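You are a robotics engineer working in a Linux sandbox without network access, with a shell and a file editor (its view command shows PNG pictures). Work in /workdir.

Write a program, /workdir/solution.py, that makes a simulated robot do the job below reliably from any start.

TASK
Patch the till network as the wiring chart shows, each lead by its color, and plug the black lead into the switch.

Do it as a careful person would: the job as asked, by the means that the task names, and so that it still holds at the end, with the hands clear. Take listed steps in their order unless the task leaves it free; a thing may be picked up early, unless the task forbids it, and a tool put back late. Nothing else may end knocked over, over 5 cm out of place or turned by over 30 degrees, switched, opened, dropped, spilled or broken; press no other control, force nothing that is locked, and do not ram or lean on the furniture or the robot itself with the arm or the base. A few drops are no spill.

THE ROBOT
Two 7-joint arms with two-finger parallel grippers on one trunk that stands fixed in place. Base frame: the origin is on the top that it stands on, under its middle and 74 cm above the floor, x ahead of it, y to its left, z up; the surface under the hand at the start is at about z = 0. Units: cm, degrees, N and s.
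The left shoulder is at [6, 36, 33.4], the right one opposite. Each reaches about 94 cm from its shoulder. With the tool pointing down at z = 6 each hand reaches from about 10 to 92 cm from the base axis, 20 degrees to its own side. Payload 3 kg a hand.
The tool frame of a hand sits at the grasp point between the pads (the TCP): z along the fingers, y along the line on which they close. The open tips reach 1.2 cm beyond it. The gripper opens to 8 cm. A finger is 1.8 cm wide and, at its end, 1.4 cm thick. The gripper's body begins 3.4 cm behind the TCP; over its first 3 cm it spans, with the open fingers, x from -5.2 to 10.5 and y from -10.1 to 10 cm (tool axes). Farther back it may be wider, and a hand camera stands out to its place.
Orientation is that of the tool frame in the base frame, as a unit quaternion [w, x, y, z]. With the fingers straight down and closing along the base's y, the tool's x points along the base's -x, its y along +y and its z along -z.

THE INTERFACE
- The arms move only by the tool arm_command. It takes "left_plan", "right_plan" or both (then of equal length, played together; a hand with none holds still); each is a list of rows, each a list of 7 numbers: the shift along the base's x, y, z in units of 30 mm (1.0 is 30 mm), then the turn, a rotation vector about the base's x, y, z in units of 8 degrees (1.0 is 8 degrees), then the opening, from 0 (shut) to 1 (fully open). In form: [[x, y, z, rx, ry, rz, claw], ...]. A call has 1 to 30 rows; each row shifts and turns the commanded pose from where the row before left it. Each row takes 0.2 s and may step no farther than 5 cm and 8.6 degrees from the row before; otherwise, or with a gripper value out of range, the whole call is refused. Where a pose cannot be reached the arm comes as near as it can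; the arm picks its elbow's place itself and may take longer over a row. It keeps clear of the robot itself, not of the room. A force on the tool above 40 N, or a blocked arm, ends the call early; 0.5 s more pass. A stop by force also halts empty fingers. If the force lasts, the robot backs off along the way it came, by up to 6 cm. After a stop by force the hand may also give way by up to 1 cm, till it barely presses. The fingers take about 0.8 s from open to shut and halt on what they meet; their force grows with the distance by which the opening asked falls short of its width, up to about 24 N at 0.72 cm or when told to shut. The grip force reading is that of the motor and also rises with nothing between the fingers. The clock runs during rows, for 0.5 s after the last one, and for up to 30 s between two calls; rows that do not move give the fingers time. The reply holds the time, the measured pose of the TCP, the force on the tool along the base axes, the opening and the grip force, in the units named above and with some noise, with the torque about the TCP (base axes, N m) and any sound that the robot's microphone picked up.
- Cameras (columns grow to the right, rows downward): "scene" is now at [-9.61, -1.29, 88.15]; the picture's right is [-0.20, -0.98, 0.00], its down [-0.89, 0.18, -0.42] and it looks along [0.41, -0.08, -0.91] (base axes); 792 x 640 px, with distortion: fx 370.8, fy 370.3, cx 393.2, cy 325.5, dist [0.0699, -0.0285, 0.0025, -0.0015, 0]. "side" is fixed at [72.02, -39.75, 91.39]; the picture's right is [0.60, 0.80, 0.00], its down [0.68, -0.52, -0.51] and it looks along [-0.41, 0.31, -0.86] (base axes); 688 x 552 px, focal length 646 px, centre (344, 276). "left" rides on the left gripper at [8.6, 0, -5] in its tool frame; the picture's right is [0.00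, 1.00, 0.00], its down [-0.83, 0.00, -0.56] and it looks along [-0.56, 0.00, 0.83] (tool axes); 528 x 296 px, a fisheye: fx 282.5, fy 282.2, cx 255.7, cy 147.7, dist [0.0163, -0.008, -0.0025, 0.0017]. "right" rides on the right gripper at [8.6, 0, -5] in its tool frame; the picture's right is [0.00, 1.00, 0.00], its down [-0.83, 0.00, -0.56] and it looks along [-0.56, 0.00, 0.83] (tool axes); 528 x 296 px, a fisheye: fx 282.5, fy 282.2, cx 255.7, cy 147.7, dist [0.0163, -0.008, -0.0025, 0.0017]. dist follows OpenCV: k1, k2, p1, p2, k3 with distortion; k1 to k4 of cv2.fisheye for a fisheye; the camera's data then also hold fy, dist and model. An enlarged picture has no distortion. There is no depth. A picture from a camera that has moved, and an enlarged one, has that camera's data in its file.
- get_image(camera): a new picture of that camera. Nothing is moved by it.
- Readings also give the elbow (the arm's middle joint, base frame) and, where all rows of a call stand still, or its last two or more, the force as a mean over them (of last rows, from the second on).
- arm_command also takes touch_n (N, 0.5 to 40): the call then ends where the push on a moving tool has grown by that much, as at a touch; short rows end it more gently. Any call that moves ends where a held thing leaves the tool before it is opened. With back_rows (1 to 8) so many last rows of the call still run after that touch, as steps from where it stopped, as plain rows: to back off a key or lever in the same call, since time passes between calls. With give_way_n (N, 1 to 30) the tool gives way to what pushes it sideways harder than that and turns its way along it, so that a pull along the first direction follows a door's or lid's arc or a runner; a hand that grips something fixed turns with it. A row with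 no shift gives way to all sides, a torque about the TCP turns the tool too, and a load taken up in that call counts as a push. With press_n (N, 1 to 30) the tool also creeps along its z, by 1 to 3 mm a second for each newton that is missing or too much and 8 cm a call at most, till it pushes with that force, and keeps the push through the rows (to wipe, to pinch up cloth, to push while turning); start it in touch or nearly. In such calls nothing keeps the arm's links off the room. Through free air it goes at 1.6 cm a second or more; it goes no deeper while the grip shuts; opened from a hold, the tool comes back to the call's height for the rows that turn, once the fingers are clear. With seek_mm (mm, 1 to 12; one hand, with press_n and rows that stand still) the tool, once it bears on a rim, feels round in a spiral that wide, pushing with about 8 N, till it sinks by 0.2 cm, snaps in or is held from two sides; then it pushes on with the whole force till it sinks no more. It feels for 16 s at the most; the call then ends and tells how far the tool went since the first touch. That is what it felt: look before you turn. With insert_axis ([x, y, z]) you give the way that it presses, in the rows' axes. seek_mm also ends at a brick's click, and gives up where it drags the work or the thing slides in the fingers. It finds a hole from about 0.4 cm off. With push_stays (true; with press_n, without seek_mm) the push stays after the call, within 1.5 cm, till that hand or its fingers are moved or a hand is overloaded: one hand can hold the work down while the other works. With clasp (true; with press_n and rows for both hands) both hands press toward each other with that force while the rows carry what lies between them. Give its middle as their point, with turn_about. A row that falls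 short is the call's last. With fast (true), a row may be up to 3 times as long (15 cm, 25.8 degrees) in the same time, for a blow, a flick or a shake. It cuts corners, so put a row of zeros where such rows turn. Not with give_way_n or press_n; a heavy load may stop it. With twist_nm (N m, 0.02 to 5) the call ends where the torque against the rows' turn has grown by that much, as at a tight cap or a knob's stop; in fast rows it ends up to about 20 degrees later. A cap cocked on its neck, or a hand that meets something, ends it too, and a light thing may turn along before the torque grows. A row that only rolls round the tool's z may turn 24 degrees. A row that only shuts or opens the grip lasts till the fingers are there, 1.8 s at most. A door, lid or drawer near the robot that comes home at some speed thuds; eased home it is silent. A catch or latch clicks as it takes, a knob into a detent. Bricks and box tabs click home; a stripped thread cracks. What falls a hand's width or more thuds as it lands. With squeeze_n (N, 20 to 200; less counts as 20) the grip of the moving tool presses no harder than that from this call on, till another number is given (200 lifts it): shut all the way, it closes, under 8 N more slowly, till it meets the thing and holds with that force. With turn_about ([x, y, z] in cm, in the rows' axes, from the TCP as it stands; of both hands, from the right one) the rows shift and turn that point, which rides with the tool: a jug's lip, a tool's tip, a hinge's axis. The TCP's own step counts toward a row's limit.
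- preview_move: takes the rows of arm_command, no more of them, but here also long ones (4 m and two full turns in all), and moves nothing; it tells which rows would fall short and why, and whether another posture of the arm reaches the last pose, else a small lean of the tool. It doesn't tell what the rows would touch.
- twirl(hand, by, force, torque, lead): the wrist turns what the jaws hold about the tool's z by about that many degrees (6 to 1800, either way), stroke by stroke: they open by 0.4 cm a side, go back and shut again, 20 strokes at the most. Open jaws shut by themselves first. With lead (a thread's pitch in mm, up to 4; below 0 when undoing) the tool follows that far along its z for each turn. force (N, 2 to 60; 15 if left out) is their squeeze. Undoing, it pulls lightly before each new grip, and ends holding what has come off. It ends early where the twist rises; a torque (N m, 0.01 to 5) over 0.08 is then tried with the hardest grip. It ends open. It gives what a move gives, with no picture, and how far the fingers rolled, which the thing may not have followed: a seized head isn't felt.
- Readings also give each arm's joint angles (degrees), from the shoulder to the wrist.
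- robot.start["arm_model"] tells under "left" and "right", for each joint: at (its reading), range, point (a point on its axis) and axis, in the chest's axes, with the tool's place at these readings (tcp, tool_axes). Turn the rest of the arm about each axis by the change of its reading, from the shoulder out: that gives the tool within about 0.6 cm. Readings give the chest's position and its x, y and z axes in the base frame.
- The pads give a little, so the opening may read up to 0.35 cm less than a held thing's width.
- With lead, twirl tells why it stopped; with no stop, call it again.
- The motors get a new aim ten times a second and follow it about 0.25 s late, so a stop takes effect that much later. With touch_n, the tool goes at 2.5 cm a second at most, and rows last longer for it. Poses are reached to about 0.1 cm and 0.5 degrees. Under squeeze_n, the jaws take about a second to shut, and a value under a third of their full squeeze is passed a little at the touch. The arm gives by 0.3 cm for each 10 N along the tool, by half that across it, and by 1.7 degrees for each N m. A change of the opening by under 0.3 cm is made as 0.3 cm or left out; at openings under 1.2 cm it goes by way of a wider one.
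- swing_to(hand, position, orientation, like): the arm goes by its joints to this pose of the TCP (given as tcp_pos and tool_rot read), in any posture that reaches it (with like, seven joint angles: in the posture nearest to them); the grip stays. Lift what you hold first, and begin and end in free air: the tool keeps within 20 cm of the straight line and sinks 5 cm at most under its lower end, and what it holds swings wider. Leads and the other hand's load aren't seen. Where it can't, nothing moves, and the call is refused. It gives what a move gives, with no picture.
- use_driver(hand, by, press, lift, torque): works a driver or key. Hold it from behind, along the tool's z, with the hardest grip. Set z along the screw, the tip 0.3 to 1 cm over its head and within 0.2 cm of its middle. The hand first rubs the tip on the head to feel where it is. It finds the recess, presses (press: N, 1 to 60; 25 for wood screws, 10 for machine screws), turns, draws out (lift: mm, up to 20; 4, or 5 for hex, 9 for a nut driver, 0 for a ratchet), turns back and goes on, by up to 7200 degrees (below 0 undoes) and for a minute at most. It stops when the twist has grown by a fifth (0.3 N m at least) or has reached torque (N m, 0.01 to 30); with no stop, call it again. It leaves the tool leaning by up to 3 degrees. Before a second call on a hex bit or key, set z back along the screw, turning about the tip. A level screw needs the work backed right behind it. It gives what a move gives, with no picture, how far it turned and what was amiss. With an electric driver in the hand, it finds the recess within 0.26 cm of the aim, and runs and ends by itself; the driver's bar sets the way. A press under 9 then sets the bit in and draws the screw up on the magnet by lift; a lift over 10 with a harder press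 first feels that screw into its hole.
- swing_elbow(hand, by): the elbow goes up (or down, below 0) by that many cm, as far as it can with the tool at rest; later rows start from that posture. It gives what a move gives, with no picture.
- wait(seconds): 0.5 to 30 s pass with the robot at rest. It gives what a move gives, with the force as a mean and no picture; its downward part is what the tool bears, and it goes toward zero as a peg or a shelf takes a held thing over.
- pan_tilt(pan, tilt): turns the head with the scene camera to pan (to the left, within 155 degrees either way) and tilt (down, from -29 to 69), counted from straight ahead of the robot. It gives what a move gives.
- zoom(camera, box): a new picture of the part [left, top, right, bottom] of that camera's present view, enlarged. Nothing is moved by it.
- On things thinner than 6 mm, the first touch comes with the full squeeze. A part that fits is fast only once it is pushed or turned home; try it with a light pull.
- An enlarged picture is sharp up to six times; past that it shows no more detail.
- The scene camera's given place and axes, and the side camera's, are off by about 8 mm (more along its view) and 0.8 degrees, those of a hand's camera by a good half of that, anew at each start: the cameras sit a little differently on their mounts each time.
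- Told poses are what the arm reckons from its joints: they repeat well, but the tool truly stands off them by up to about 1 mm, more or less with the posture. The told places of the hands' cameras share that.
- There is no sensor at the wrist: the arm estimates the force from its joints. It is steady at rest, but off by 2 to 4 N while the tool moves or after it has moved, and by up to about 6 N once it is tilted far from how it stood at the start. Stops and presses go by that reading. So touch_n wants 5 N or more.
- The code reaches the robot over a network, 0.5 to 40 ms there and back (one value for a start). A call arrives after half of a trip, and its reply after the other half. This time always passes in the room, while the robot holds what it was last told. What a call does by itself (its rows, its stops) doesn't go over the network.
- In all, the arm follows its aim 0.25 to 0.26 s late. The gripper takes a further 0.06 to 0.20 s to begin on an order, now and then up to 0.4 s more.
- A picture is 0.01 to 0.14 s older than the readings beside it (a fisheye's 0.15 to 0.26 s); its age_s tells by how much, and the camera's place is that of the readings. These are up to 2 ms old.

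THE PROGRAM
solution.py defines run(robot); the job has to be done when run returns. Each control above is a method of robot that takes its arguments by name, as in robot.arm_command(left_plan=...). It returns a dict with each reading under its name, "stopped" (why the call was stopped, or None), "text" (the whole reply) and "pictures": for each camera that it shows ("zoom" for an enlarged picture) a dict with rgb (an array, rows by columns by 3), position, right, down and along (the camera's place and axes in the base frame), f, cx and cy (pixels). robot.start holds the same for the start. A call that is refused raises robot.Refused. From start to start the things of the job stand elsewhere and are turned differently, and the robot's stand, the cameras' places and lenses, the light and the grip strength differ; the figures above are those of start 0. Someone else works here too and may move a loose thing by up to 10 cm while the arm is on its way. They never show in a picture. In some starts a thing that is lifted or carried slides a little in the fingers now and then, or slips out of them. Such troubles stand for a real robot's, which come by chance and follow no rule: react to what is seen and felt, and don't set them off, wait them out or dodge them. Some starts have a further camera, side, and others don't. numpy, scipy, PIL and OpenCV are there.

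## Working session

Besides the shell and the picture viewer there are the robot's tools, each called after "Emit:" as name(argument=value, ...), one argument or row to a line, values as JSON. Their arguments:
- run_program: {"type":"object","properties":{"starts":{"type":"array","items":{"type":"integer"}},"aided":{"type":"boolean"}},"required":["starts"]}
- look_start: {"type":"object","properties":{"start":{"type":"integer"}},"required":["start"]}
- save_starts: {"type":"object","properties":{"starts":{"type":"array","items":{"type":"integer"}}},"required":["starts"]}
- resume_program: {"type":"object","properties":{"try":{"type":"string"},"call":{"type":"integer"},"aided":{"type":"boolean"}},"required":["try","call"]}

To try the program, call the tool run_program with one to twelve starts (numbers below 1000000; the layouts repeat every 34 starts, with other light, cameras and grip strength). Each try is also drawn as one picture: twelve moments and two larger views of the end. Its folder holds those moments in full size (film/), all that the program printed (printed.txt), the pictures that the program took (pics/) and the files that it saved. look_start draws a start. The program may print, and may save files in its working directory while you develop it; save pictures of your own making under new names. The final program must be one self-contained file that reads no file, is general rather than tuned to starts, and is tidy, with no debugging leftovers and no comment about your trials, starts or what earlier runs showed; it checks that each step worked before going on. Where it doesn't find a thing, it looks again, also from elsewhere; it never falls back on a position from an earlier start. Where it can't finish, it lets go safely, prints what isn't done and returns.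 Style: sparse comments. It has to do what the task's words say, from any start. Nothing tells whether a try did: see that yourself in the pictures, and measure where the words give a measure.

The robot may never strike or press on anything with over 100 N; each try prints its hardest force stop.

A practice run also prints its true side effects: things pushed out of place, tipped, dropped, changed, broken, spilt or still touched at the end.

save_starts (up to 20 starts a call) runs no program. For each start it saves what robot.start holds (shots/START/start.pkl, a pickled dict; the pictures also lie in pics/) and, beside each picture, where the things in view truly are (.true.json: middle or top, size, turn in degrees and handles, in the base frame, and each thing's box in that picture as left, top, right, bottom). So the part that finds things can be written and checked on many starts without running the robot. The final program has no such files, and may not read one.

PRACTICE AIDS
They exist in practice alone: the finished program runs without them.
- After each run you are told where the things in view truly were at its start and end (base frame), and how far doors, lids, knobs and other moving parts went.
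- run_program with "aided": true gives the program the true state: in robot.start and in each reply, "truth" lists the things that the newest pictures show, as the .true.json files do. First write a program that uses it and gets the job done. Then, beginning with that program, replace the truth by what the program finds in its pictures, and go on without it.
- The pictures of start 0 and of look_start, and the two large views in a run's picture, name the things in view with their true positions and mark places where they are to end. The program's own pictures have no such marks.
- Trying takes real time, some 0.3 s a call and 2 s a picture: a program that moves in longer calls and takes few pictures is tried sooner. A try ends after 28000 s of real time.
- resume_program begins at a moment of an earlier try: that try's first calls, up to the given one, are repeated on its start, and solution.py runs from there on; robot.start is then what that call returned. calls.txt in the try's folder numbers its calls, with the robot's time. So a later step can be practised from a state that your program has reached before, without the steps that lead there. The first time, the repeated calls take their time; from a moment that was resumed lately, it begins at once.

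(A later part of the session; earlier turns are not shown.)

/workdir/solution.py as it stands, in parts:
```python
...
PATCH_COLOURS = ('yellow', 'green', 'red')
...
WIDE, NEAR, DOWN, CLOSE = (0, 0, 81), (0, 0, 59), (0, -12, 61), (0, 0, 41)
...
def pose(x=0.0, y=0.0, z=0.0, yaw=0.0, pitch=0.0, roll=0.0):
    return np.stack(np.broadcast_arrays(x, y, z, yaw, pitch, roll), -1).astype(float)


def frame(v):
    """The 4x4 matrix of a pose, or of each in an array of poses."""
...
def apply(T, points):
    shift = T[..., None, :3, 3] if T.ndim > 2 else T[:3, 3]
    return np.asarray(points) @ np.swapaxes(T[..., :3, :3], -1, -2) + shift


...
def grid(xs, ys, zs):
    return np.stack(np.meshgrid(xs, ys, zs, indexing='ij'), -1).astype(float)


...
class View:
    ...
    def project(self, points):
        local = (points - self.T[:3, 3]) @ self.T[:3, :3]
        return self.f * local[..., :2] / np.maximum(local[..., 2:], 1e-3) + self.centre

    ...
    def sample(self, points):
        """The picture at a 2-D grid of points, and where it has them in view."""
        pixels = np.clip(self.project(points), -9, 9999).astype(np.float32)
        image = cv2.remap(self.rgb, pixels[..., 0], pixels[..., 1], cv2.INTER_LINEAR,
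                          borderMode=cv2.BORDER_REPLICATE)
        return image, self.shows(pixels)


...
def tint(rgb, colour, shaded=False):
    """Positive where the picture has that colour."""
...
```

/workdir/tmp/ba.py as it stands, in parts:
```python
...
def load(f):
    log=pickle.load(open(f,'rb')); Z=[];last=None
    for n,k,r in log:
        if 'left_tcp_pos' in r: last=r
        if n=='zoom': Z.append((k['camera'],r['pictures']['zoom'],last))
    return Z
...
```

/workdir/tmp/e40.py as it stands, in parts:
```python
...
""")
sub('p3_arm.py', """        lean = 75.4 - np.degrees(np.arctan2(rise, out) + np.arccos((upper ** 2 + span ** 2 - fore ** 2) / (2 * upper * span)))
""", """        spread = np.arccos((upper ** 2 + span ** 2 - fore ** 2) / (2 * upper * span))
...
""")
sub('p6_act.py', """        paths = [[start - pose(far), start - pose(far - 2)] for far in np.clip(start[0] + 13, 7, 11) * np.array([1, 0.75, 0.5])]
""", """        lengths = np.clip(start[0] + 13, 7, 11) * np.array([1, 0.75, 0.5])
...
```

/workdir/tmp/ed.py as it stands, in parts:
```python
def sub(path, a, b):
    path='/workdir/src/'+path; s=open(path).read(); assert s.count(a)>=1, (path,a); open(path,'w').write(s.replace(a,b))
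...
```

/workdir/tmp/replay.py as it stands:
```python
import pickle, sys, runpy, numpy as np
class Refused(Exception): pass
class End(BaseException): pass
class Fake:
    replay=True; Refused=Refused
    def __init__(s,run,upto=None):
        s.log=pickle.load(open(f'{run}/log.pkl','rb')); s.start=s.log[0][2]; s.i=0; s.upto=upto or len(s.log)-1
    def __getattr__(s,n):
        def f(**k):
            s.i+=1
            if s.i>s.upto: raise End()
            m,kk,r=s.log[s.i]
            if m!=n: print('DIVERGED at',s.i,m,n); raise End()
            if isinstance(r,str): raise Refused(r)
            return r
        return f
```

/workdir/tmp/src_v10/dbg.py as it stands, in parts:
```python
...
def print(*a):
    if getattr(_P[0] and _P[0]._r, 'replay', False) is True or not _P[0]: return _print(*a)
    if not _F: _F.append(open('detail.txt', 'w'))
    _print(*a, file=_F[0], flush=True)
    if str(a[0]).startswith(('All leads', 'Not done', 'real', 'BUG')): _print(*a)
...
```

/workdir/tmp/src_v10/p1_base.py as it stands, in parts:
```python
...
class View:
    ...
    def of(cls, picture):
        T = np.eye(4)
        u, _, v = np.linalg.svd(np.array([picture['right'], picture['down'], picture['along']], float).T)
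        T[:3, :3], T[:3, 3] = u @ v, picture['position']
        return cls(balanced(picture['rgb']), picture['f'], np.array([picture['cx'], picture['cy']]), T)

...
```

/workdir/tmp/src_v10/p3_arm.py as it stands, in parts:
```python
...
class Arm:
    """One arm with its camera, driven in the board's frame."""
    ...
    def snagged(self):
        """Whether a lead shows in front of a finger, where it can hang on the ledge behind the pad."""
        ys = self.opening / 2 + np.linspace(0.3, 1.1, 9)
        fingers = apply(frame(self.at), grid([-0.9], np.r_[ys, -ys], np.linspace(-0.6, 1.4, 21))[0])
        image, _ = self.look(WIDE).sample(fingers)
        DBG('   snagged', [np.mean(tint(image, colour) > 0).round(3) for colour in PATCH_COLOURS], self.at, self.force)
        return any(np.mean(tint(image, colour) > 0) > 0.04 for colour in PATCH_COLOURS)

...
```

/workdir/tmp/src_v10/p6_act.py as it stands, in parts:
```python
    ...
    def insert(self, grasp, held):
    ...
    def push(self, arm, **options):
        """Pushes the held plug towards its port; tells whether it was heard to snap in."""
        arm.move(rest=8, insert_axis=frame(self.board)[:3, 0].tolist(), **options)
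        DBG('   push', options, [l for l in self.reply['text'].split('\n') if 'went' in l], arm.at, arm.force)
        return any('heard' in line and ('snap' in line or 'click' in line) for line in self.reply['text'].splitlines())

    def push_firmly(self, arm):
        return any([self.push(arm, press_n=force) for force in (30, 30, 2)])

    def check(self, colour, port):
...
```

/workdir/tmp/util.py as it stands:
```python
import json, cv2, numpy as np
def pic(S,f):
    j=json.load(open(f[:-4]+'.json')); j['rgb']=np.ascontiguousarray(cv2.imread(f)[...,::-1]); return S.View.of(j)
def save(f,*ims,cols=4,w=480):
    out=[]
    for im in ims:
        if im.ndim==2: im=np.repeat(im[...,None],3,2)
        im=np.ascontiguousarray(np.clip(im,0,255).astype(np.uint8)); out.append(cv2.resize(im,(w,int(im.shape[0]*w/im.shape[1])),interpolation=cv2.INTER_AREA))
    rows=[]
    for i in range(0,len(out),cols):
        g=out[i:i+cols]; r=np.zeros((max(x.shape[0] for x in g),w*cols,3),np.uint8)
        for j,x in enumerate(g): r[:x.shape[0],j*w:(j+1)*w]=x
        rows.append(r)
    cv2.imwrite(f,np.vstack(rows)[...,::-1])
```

View /workdir/tmp/a.png

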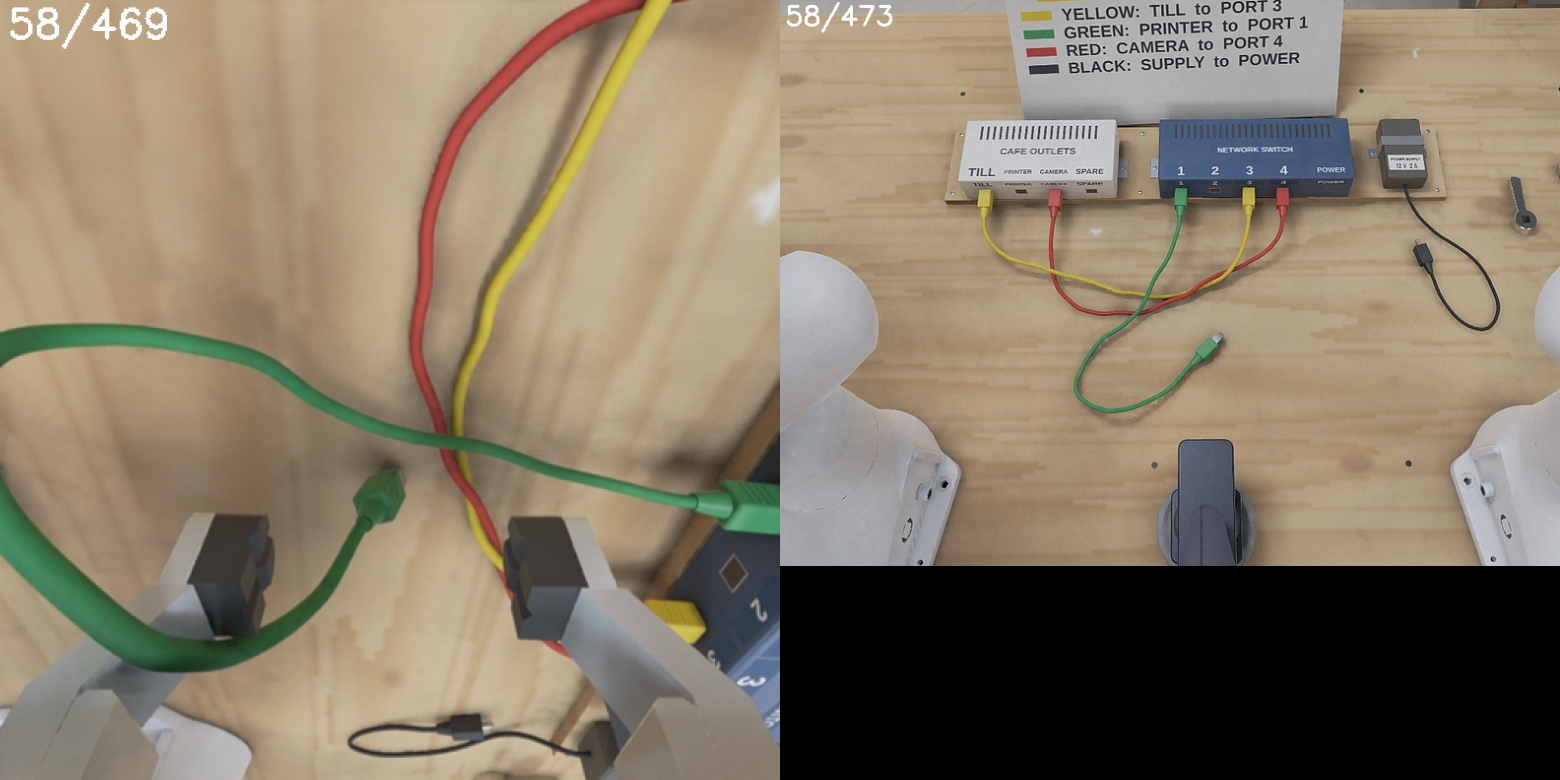

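```bash
cd /workdir && cat tmp/lib.py | head -50; cat tmp/show.py; du -sh runs; ls runs/*/log.pkl | wc -l
```

```text
"""lib.py RUN... : stores the job's state at each scene survey in tmp/lib/RUN.pkl"""
import sys, importlib.util, io, contextlib, os, copy; sys.path.insert(0,'tmp')
from replay import *
os.makedirs('tmp/lib',exist_ok=True)
for run in sys.argv[1:]:
    sp=importlib.util.spec_from_file_location('S',f'runs/{run}/solution.py'); S=importlib.util.module_from_spec(sp); sys.modules['S']=S; sp.loader.exec_module(S)
    out=[]; r=Fake('runs/'+run); I=S.Job.survey
    def survey(j,view,colours,known):
        if not known and r.log[r.i][1].get('camera')=='scene' and not (out and r.i-out[-1]['call']<3):
            out.append(dict(run=run,call=r.i,view=(view.rgb,view.f,view.centre,view.T),colours=list(colours),board=j.board,ports=j.ports,wiring=j.wiring,plugged=set(j.plugged),home=set(j.home),doubts=dict(getattr(j,'doubts',{})),start={k:v for k,v in r.start.items() if k!='pictures'}))
        return I(j,view,colours,known)
    S.Job.survey=survey
    try:
        with contextlib.redirect_stdout(io.StringIO()): S.run(r)
    except End: pass
    pickle.dump((r.start['pictures'],out),open(f'tmp/lib/{run}.pkl','wb')); print(run,len(out),r.i,len(r.log))
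import sys,pickle; sys.path.insert(0,'tmp'); sys.path.insert(0,'.')
from util import *
import solution as S
"""show.py RUN cols item... ; item = [RUN/]call[:colour]; the last zoom at or before the call"""
run=sys.argv[1]; cols=int(sys.argv[2]); ims=[]; Ls={}
for a in sys.argv[3:]:
    if '/' in a: run,a=a.split('/')
    if run not in Ls: Ls={run:pickle.load(open(f'runs/{run}/log.pkl','rb'))}
    L=Ls[run]; i,_,c=a.partition(':'); i=int(i)
    while L[i][0]!='zoom': i-=1
    im=S.balanced(list(L[i][2]['pictures'].values())[0]['rgb']).copy()
    if L[i][1]['camera']=='scene' and im.shape[0]>500: im=im[:int(im.shape[0]*.9)].copy()
    if c:
        m=(S.tint(im,c)>0).astype(np.uint8); cv2.drawContours(im,cv2.findContours(m,cv2.RETR_LIST,cv2.CHAIN_APPROX_NONE)[0],-1,(255,0,255),1)
    cv2.putText(im,f'{run.split("start")[1]}/{i}',(5,25),0,0.9,(255,255,255),2); ims.append(im)
save('tmp/a.png',*ims,cols=cols,w=1560//cols)
12G	runs
106
```

```bash
cd /workdir && cat > tmp/g_snag.py <<'EOF'
import sys,pickle,re,glob,os; sys.path.insert(0,'tmp'); sys.path.insert(0,'.')
import numpy as np, solution as S
from scipy.spatial.transform import Rotation
out=[]
for d in sorted(glob.glob('runs/03[3-6]_*/detail.txt')):
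    run=d.split('/')[1]
    if not os.path.exists(f'runs/{run}/log.pkl'): continue
    calls=[(int(m[1]),m[2]) for m in re.finditer(r'\[(\d+) \d+s\] +snagged (\[.*?\]) ',open(d).read())]
    if not calls: continue
    L=pickle.load(open(f'runs/{run}/log.pkl','rb'))
    for i,txt in calls:
        n,k,r=L[i]; assert n=='zoom'
        h=k['camera']; j=i-1
        while L[j][0]!='arm_command': j-=1
        rr=L[j][2]; T=np.eye(4); T[:3,:3]=Rotation.from_quat(np.roll(rr[h+'_tool_rot'],-1)).as_matrix()@S.FLIP; T[:3,3]=rr[h+'_tcp_pos']
        v=S.View.of(r['pictures']['zoom'])
        nxt=[x[2] for x in L[i+1:i+4] if isinstance(x[2],dict)]
        out.append(dict(run=run,call=i,rgb=v.rgb,f=v.f,c=v.centre,T=np.linalg.inv(T)@v.T,w=float(rr[h+'_gripper_width']),z=T[2,3],old=max(map(float,re.findall(r'\d\.\d+',txt))),thud=any('thud' in x['text'] for x in nxt)))
pickle.dump(out,open('tmp/snag.pkl','wb')); print(len(out), [(o['run'],o['call'],o['old'],o['thud']) for o in out if o['old']>0 or o['thud']])
EOF
python3 tmp/g_snag.py
```

```text
163 [('033_start20', 5, 0.169, False), ('034_start41', 296, 0.201, False), ('034_start41', 300, 0.164, False), ('034_start41', 353, 0.333, False), ('034_start41', 357, 0.233, False), ('034_start41', 361, 0.214, False), ('034_start41', 365, 0.193, False), ('034_start41', 368, 0.196, False), ('034_start41', 372, 0.222, False), ('034_start41', 391, 0.0, True), ('034_start41', 415, 0.124, False), ('034_start41', 419, 0.138, False), ('034_start41', 645, 0.177, False), ('034_start41', 649, 0.204, False), ('034_start41', 817, 0.217, False), ('034_start41', 820, 0.212, False), ('034_start41', 824, 0.19, False), ('034_start41', 827, 0.164, False), ('034_start41', 831, 0.127, False), ('034_start41', 834, 0.156, False), ('034_start41', 838, 0.143, False),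 ('034_start41', 841, 0.161, False), ('034_start41', 1034, 0.127, False), ('036_start58', 368, 0.151, False), ('036_start58', 469, 0.008, True), ('036_start58', 602, 0.045, False)]
```

```bash
cd /workdir && cat > tmp/t_snag.py <<'EOF'
import sys,pickle; sys.path.insert(0,'tmp'); sys.path.insert(0,'.')
from util import *
import solution as S
D=pickle.load(open('tmp/snag.pkl','rb'))
def pts(w):
    out,up=np.meshgrid(np.linspace(0.3,1.1,9),np.linspace(-0.6,2.4,31),indexing='ij')
    ys=w/2+out+0.75*np.clip(up-0.6,0,None)
    return np.concatenate([np.stack([np.full_like(ys,-0.9),s*ys,up],-1) for s in (1,-1)])
ims=[];res=[]
for o in D:
    v=S.View(o['rgb'],o['f'],o['c'],o['T']); P=pts(o['w']); im,seen=v.sample(P)
    sc=max(np.mean(S.tint(im,c)>0) for c in S.PATCH_COLOURS); res.append(sc)
    if (o['old']<0.05 and sc>0.003) or o['thud'] or (o['old']>0.05 and sc<0.09):
        a=o['rgb'].copy()
        for p in v.project(P).reshape(-1,2)[::2]: cv2.circle(a,tuple(map(int,p)),1,(255,0,255),-1)
        a=a[a.shape[0]//2:].copy(); cv2.putText(a,f"{o['run'][-9:]}/{o['call']} {o['old']:.3f} {sc:.3f}",(5,25),0,0.9,(255,255,255),2); ims.append(a)
print(np.sort(res)[-32:].round(3)); save('tmp/a.png',*ims[:12],cols=3,w=500)
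EOF
python3 tmp/t_snag.py
```

```text
[0.01 0.01 0.01 0.01 0.01 0.01 0.03 0.08 0.09 0.09 0.1  0.1  0.1  0.1  0.11 0.11 0.11 0.11 0.12 0.12 0.13 0.13 0.14 0.18 0.2  0.2  0.21 0.22 0.23 0.23 0.23 0.25]
```

View /workdir/tmp/a.png

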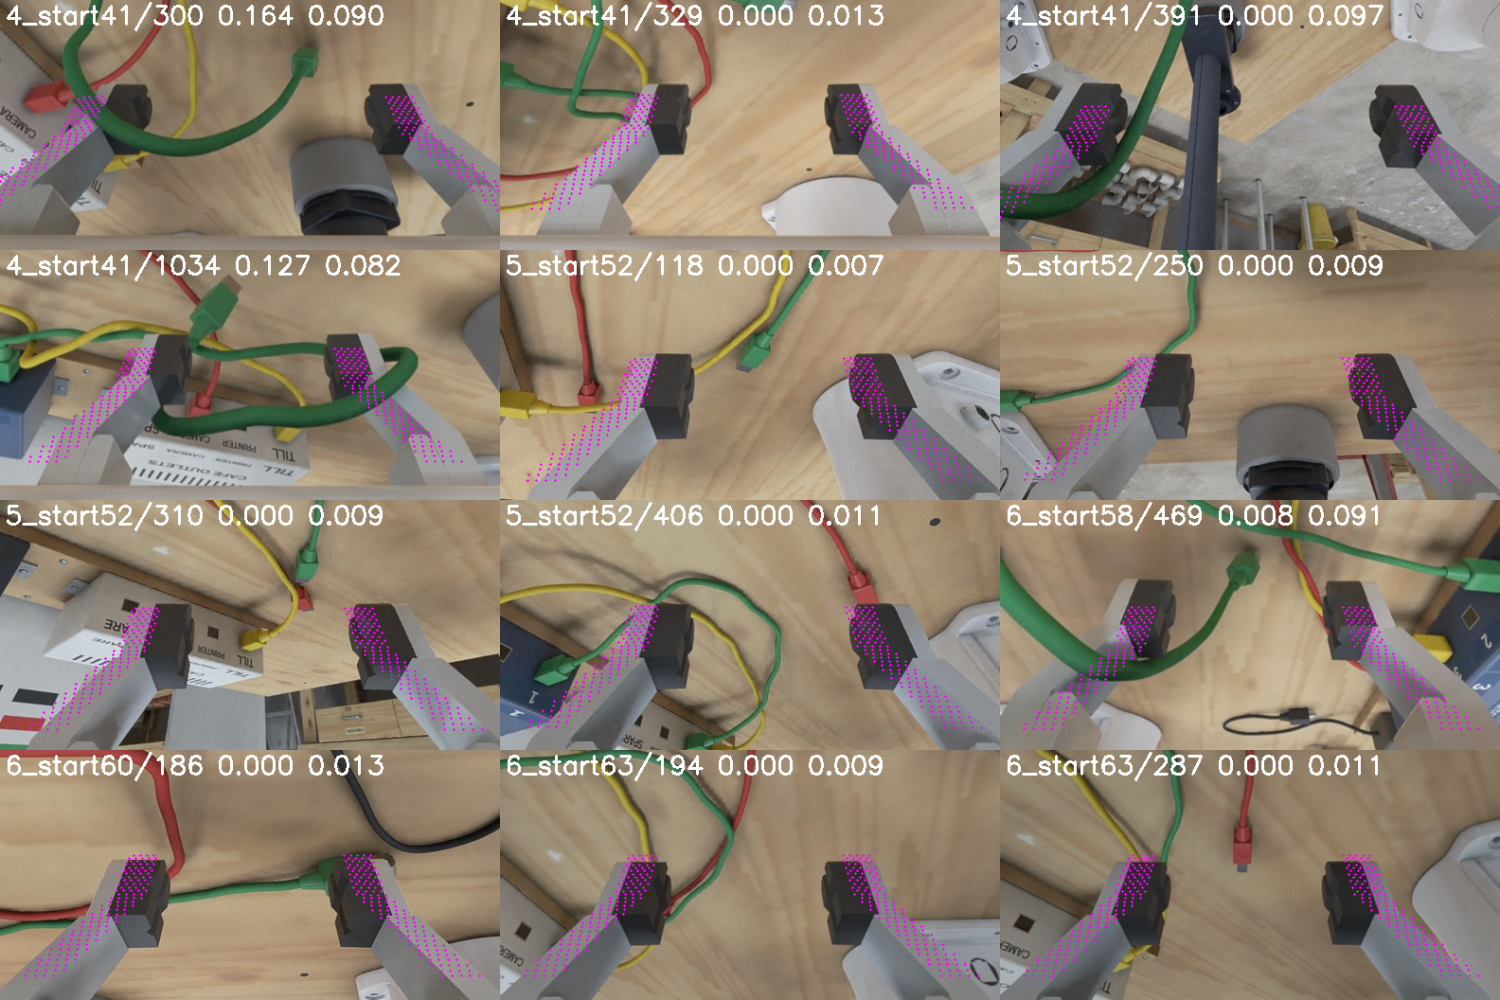

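```bash
cd /workdir && cat > tmp/e41.py <<'EOF'
import sys; sys.path.insert(0,'tmp')
from ed import *
sub('p3_arm.py', """        fingers = apply(frame(self.at), grid([-0.9], np.r_[ys, -ys], np.linspace(-0.6, 1.4, 21))[0])
        image, _ = self.look(WIDE).sample(fingers)
""", """        fingers = grid([-0.9], np.r_[ys, -ys], np.linspace(-0.6, 2.4, 31))[0]
        fingers[..., 1] += 0.75 * np.sign(fingers[..., 1]) * np.clip(fingers[..., 2] - 0.6, 0, None)
        image, seen = self.look(WIDE).sample(apply(frame(self.at), fingers))
""")
sub('p3_arm.py', "return any(np.mean(tint(image, colour) > 0) > 0.04 for colour in PATCH_COLOURS)", "return any(np.mean((tint(image, colour) > 0) & seen) > 0.04 for colour in PATCH_COLOURS)")
sub('p6_act.py', """        return any([self.push(arm, press_n=force) for force in (30, 30, 2)])
""", """        snapped = self.push(arm, press_n=30) or self.push(arm, press_n=30)
        return self.push(arm, press_n=2) or snapped
""")
EOF
python3 tmp/e41.py && python3 fin.py && cp solution.py tmp/final_v1.py && cat > tmp/t_snag2.py <<'EOF'
import sys,pickle; sys.path.insert(0,'.')
import numpy as np, solution as S
D=pickle.load(open('tmp/snag.pkl','rb'))
class A:
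    at=S.pose()
    def look(s,z): return s.v
n=0
for o in D:
    a=A(); a.v=S.View(o['rgb'],o['f'],o['c'],o['T']); a.opening=o['w']
    r=S.Arm.snagged(a); n+=r
    if r!=(o['old']>0.04): print(o['run'],o['call'],o['old'],o['thud'],r)
print(n)
EOF
python3 tmp/t_snag2.py; python3 tmp/show.py 036_start58 2 602 368
```

```text
1645 lines; longer than 120: 0 max 120
034_start41 391 0.0 True True
036_start58 469 0.008 True True
036_start58 602 0.045 False False
25
```

View /workdir/tmp/a.png

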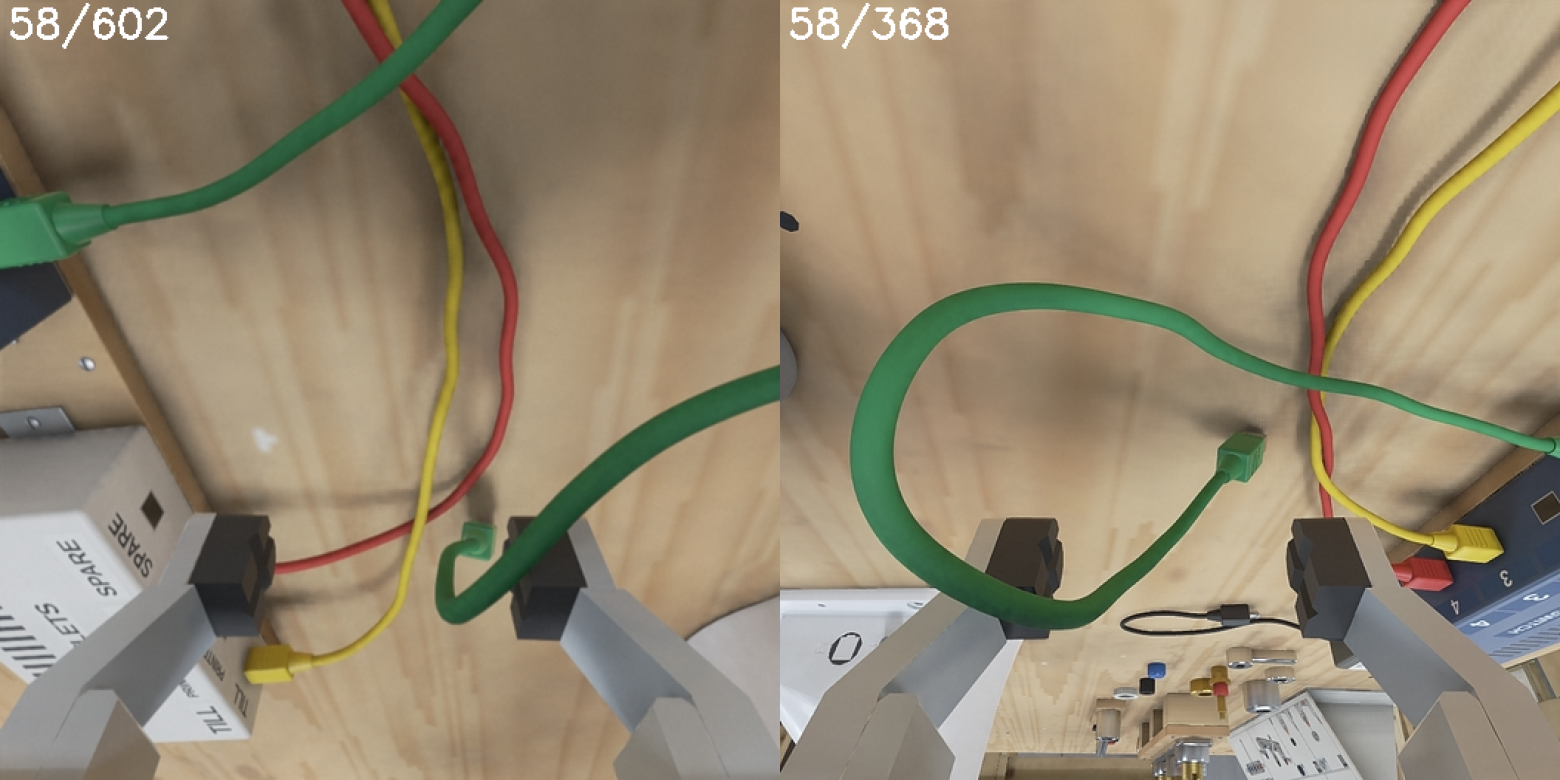

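```bash
cd /workdir && sed -i 's/> 0) \& seen) > 0.04 for colour/> 0) \& seen) > 0.025 for colour/' src/p3_arm.py && python3 fin.py && cp solution.py tmp/final_v1.py && python3 tmp/t_snag2.py && grep -n '#' solution.py | cut -c1-150; grep -n "open(\|pickle\|import" solution.py; md5sum solution.py
```

```text
1645 lines; longer than 120: 0 max 120
034_start41 391 0.0 True True
036_start58 469 0.008 True True
036_start58 602 0.045 False False
036_start64 231 0.0 False True
26
28:# Solid things as x range, y range and height: the board, the outlets, the switch, the supply, the chart.
35:# Hand camera zooms in degrees: to the right of its axis, below it, and the width.
46:# ---------------------------------------------------------------- geometry
107:# ---------------------------------------------------------------- pictures
182:    # Where black plastic mirrors the light it is a bluish grey, hardly darker than the wood.
212:        # The front and end faces are blue too, so only the back strip of the top is measured.
289:# ---------------------------------------------------------------- plugs and leads
335:        # The sides of the black plug do not show against the pads.
384:    # The picture tells distance poorly, so only a large slide along the plug is believed.
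493:        # Wide grey areas are the robot itself.
496:        # The blurred edge between green and wood looks yellow, and the shade beside a lead black.
521:        # Where another lead lies on top, it is taken as half likely to hide this one.
603:# ---------------------------------------------------------------- arms
656:        # The idle arm needs more room at the height of its shoulder, and when it is reached past.
695:            # Close to its own base the arm swings its elbow about, so it is given more time there.
853:# ---------------------------------------------------------------- the job
1033:    # ------------------------------------------------------------ planning
1174:            # A lifted plug comes down again straight ahead of the fingers.
1192:            # Slack has to bulge out flat towards the robot, or it rears up into a loop.
1208:            # A plug far from the fingers follows only a pull.
1244:                    # The end that is plugged first shoves the other one along, or drags it under what crosses it.
1250:    # ------------------------------------------------------------ looking
1353:    # ------------------------------------------------------------ handling
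1398:            # Held across its corners, the plug has to be set down flat first.
1468:    # ------------------------------------------------------------ plugging
1493:        # The black plug shows only against the wood, so it stops farther from the switch.
1535:            # Where the tip met the face tells how far the plug stands out of the fingers.
1580:    # ------------------------------------------------------------ the whole job
8:from collections import Counter
9:from dataclasses import dataclass, replace
10:from itertools import product
12:import cv2
13:import numpy as np
14:from numpy.linalg import inv, norm
15:from scipy import ndimage as ndi
16:from scipy.optimize import least_squares
17:from scipy.spatial import cKDTree
18:from scipy.spatial.transform import Rotation
ccb08ccb7019744942976dcc11cad1f2  solution.py
```

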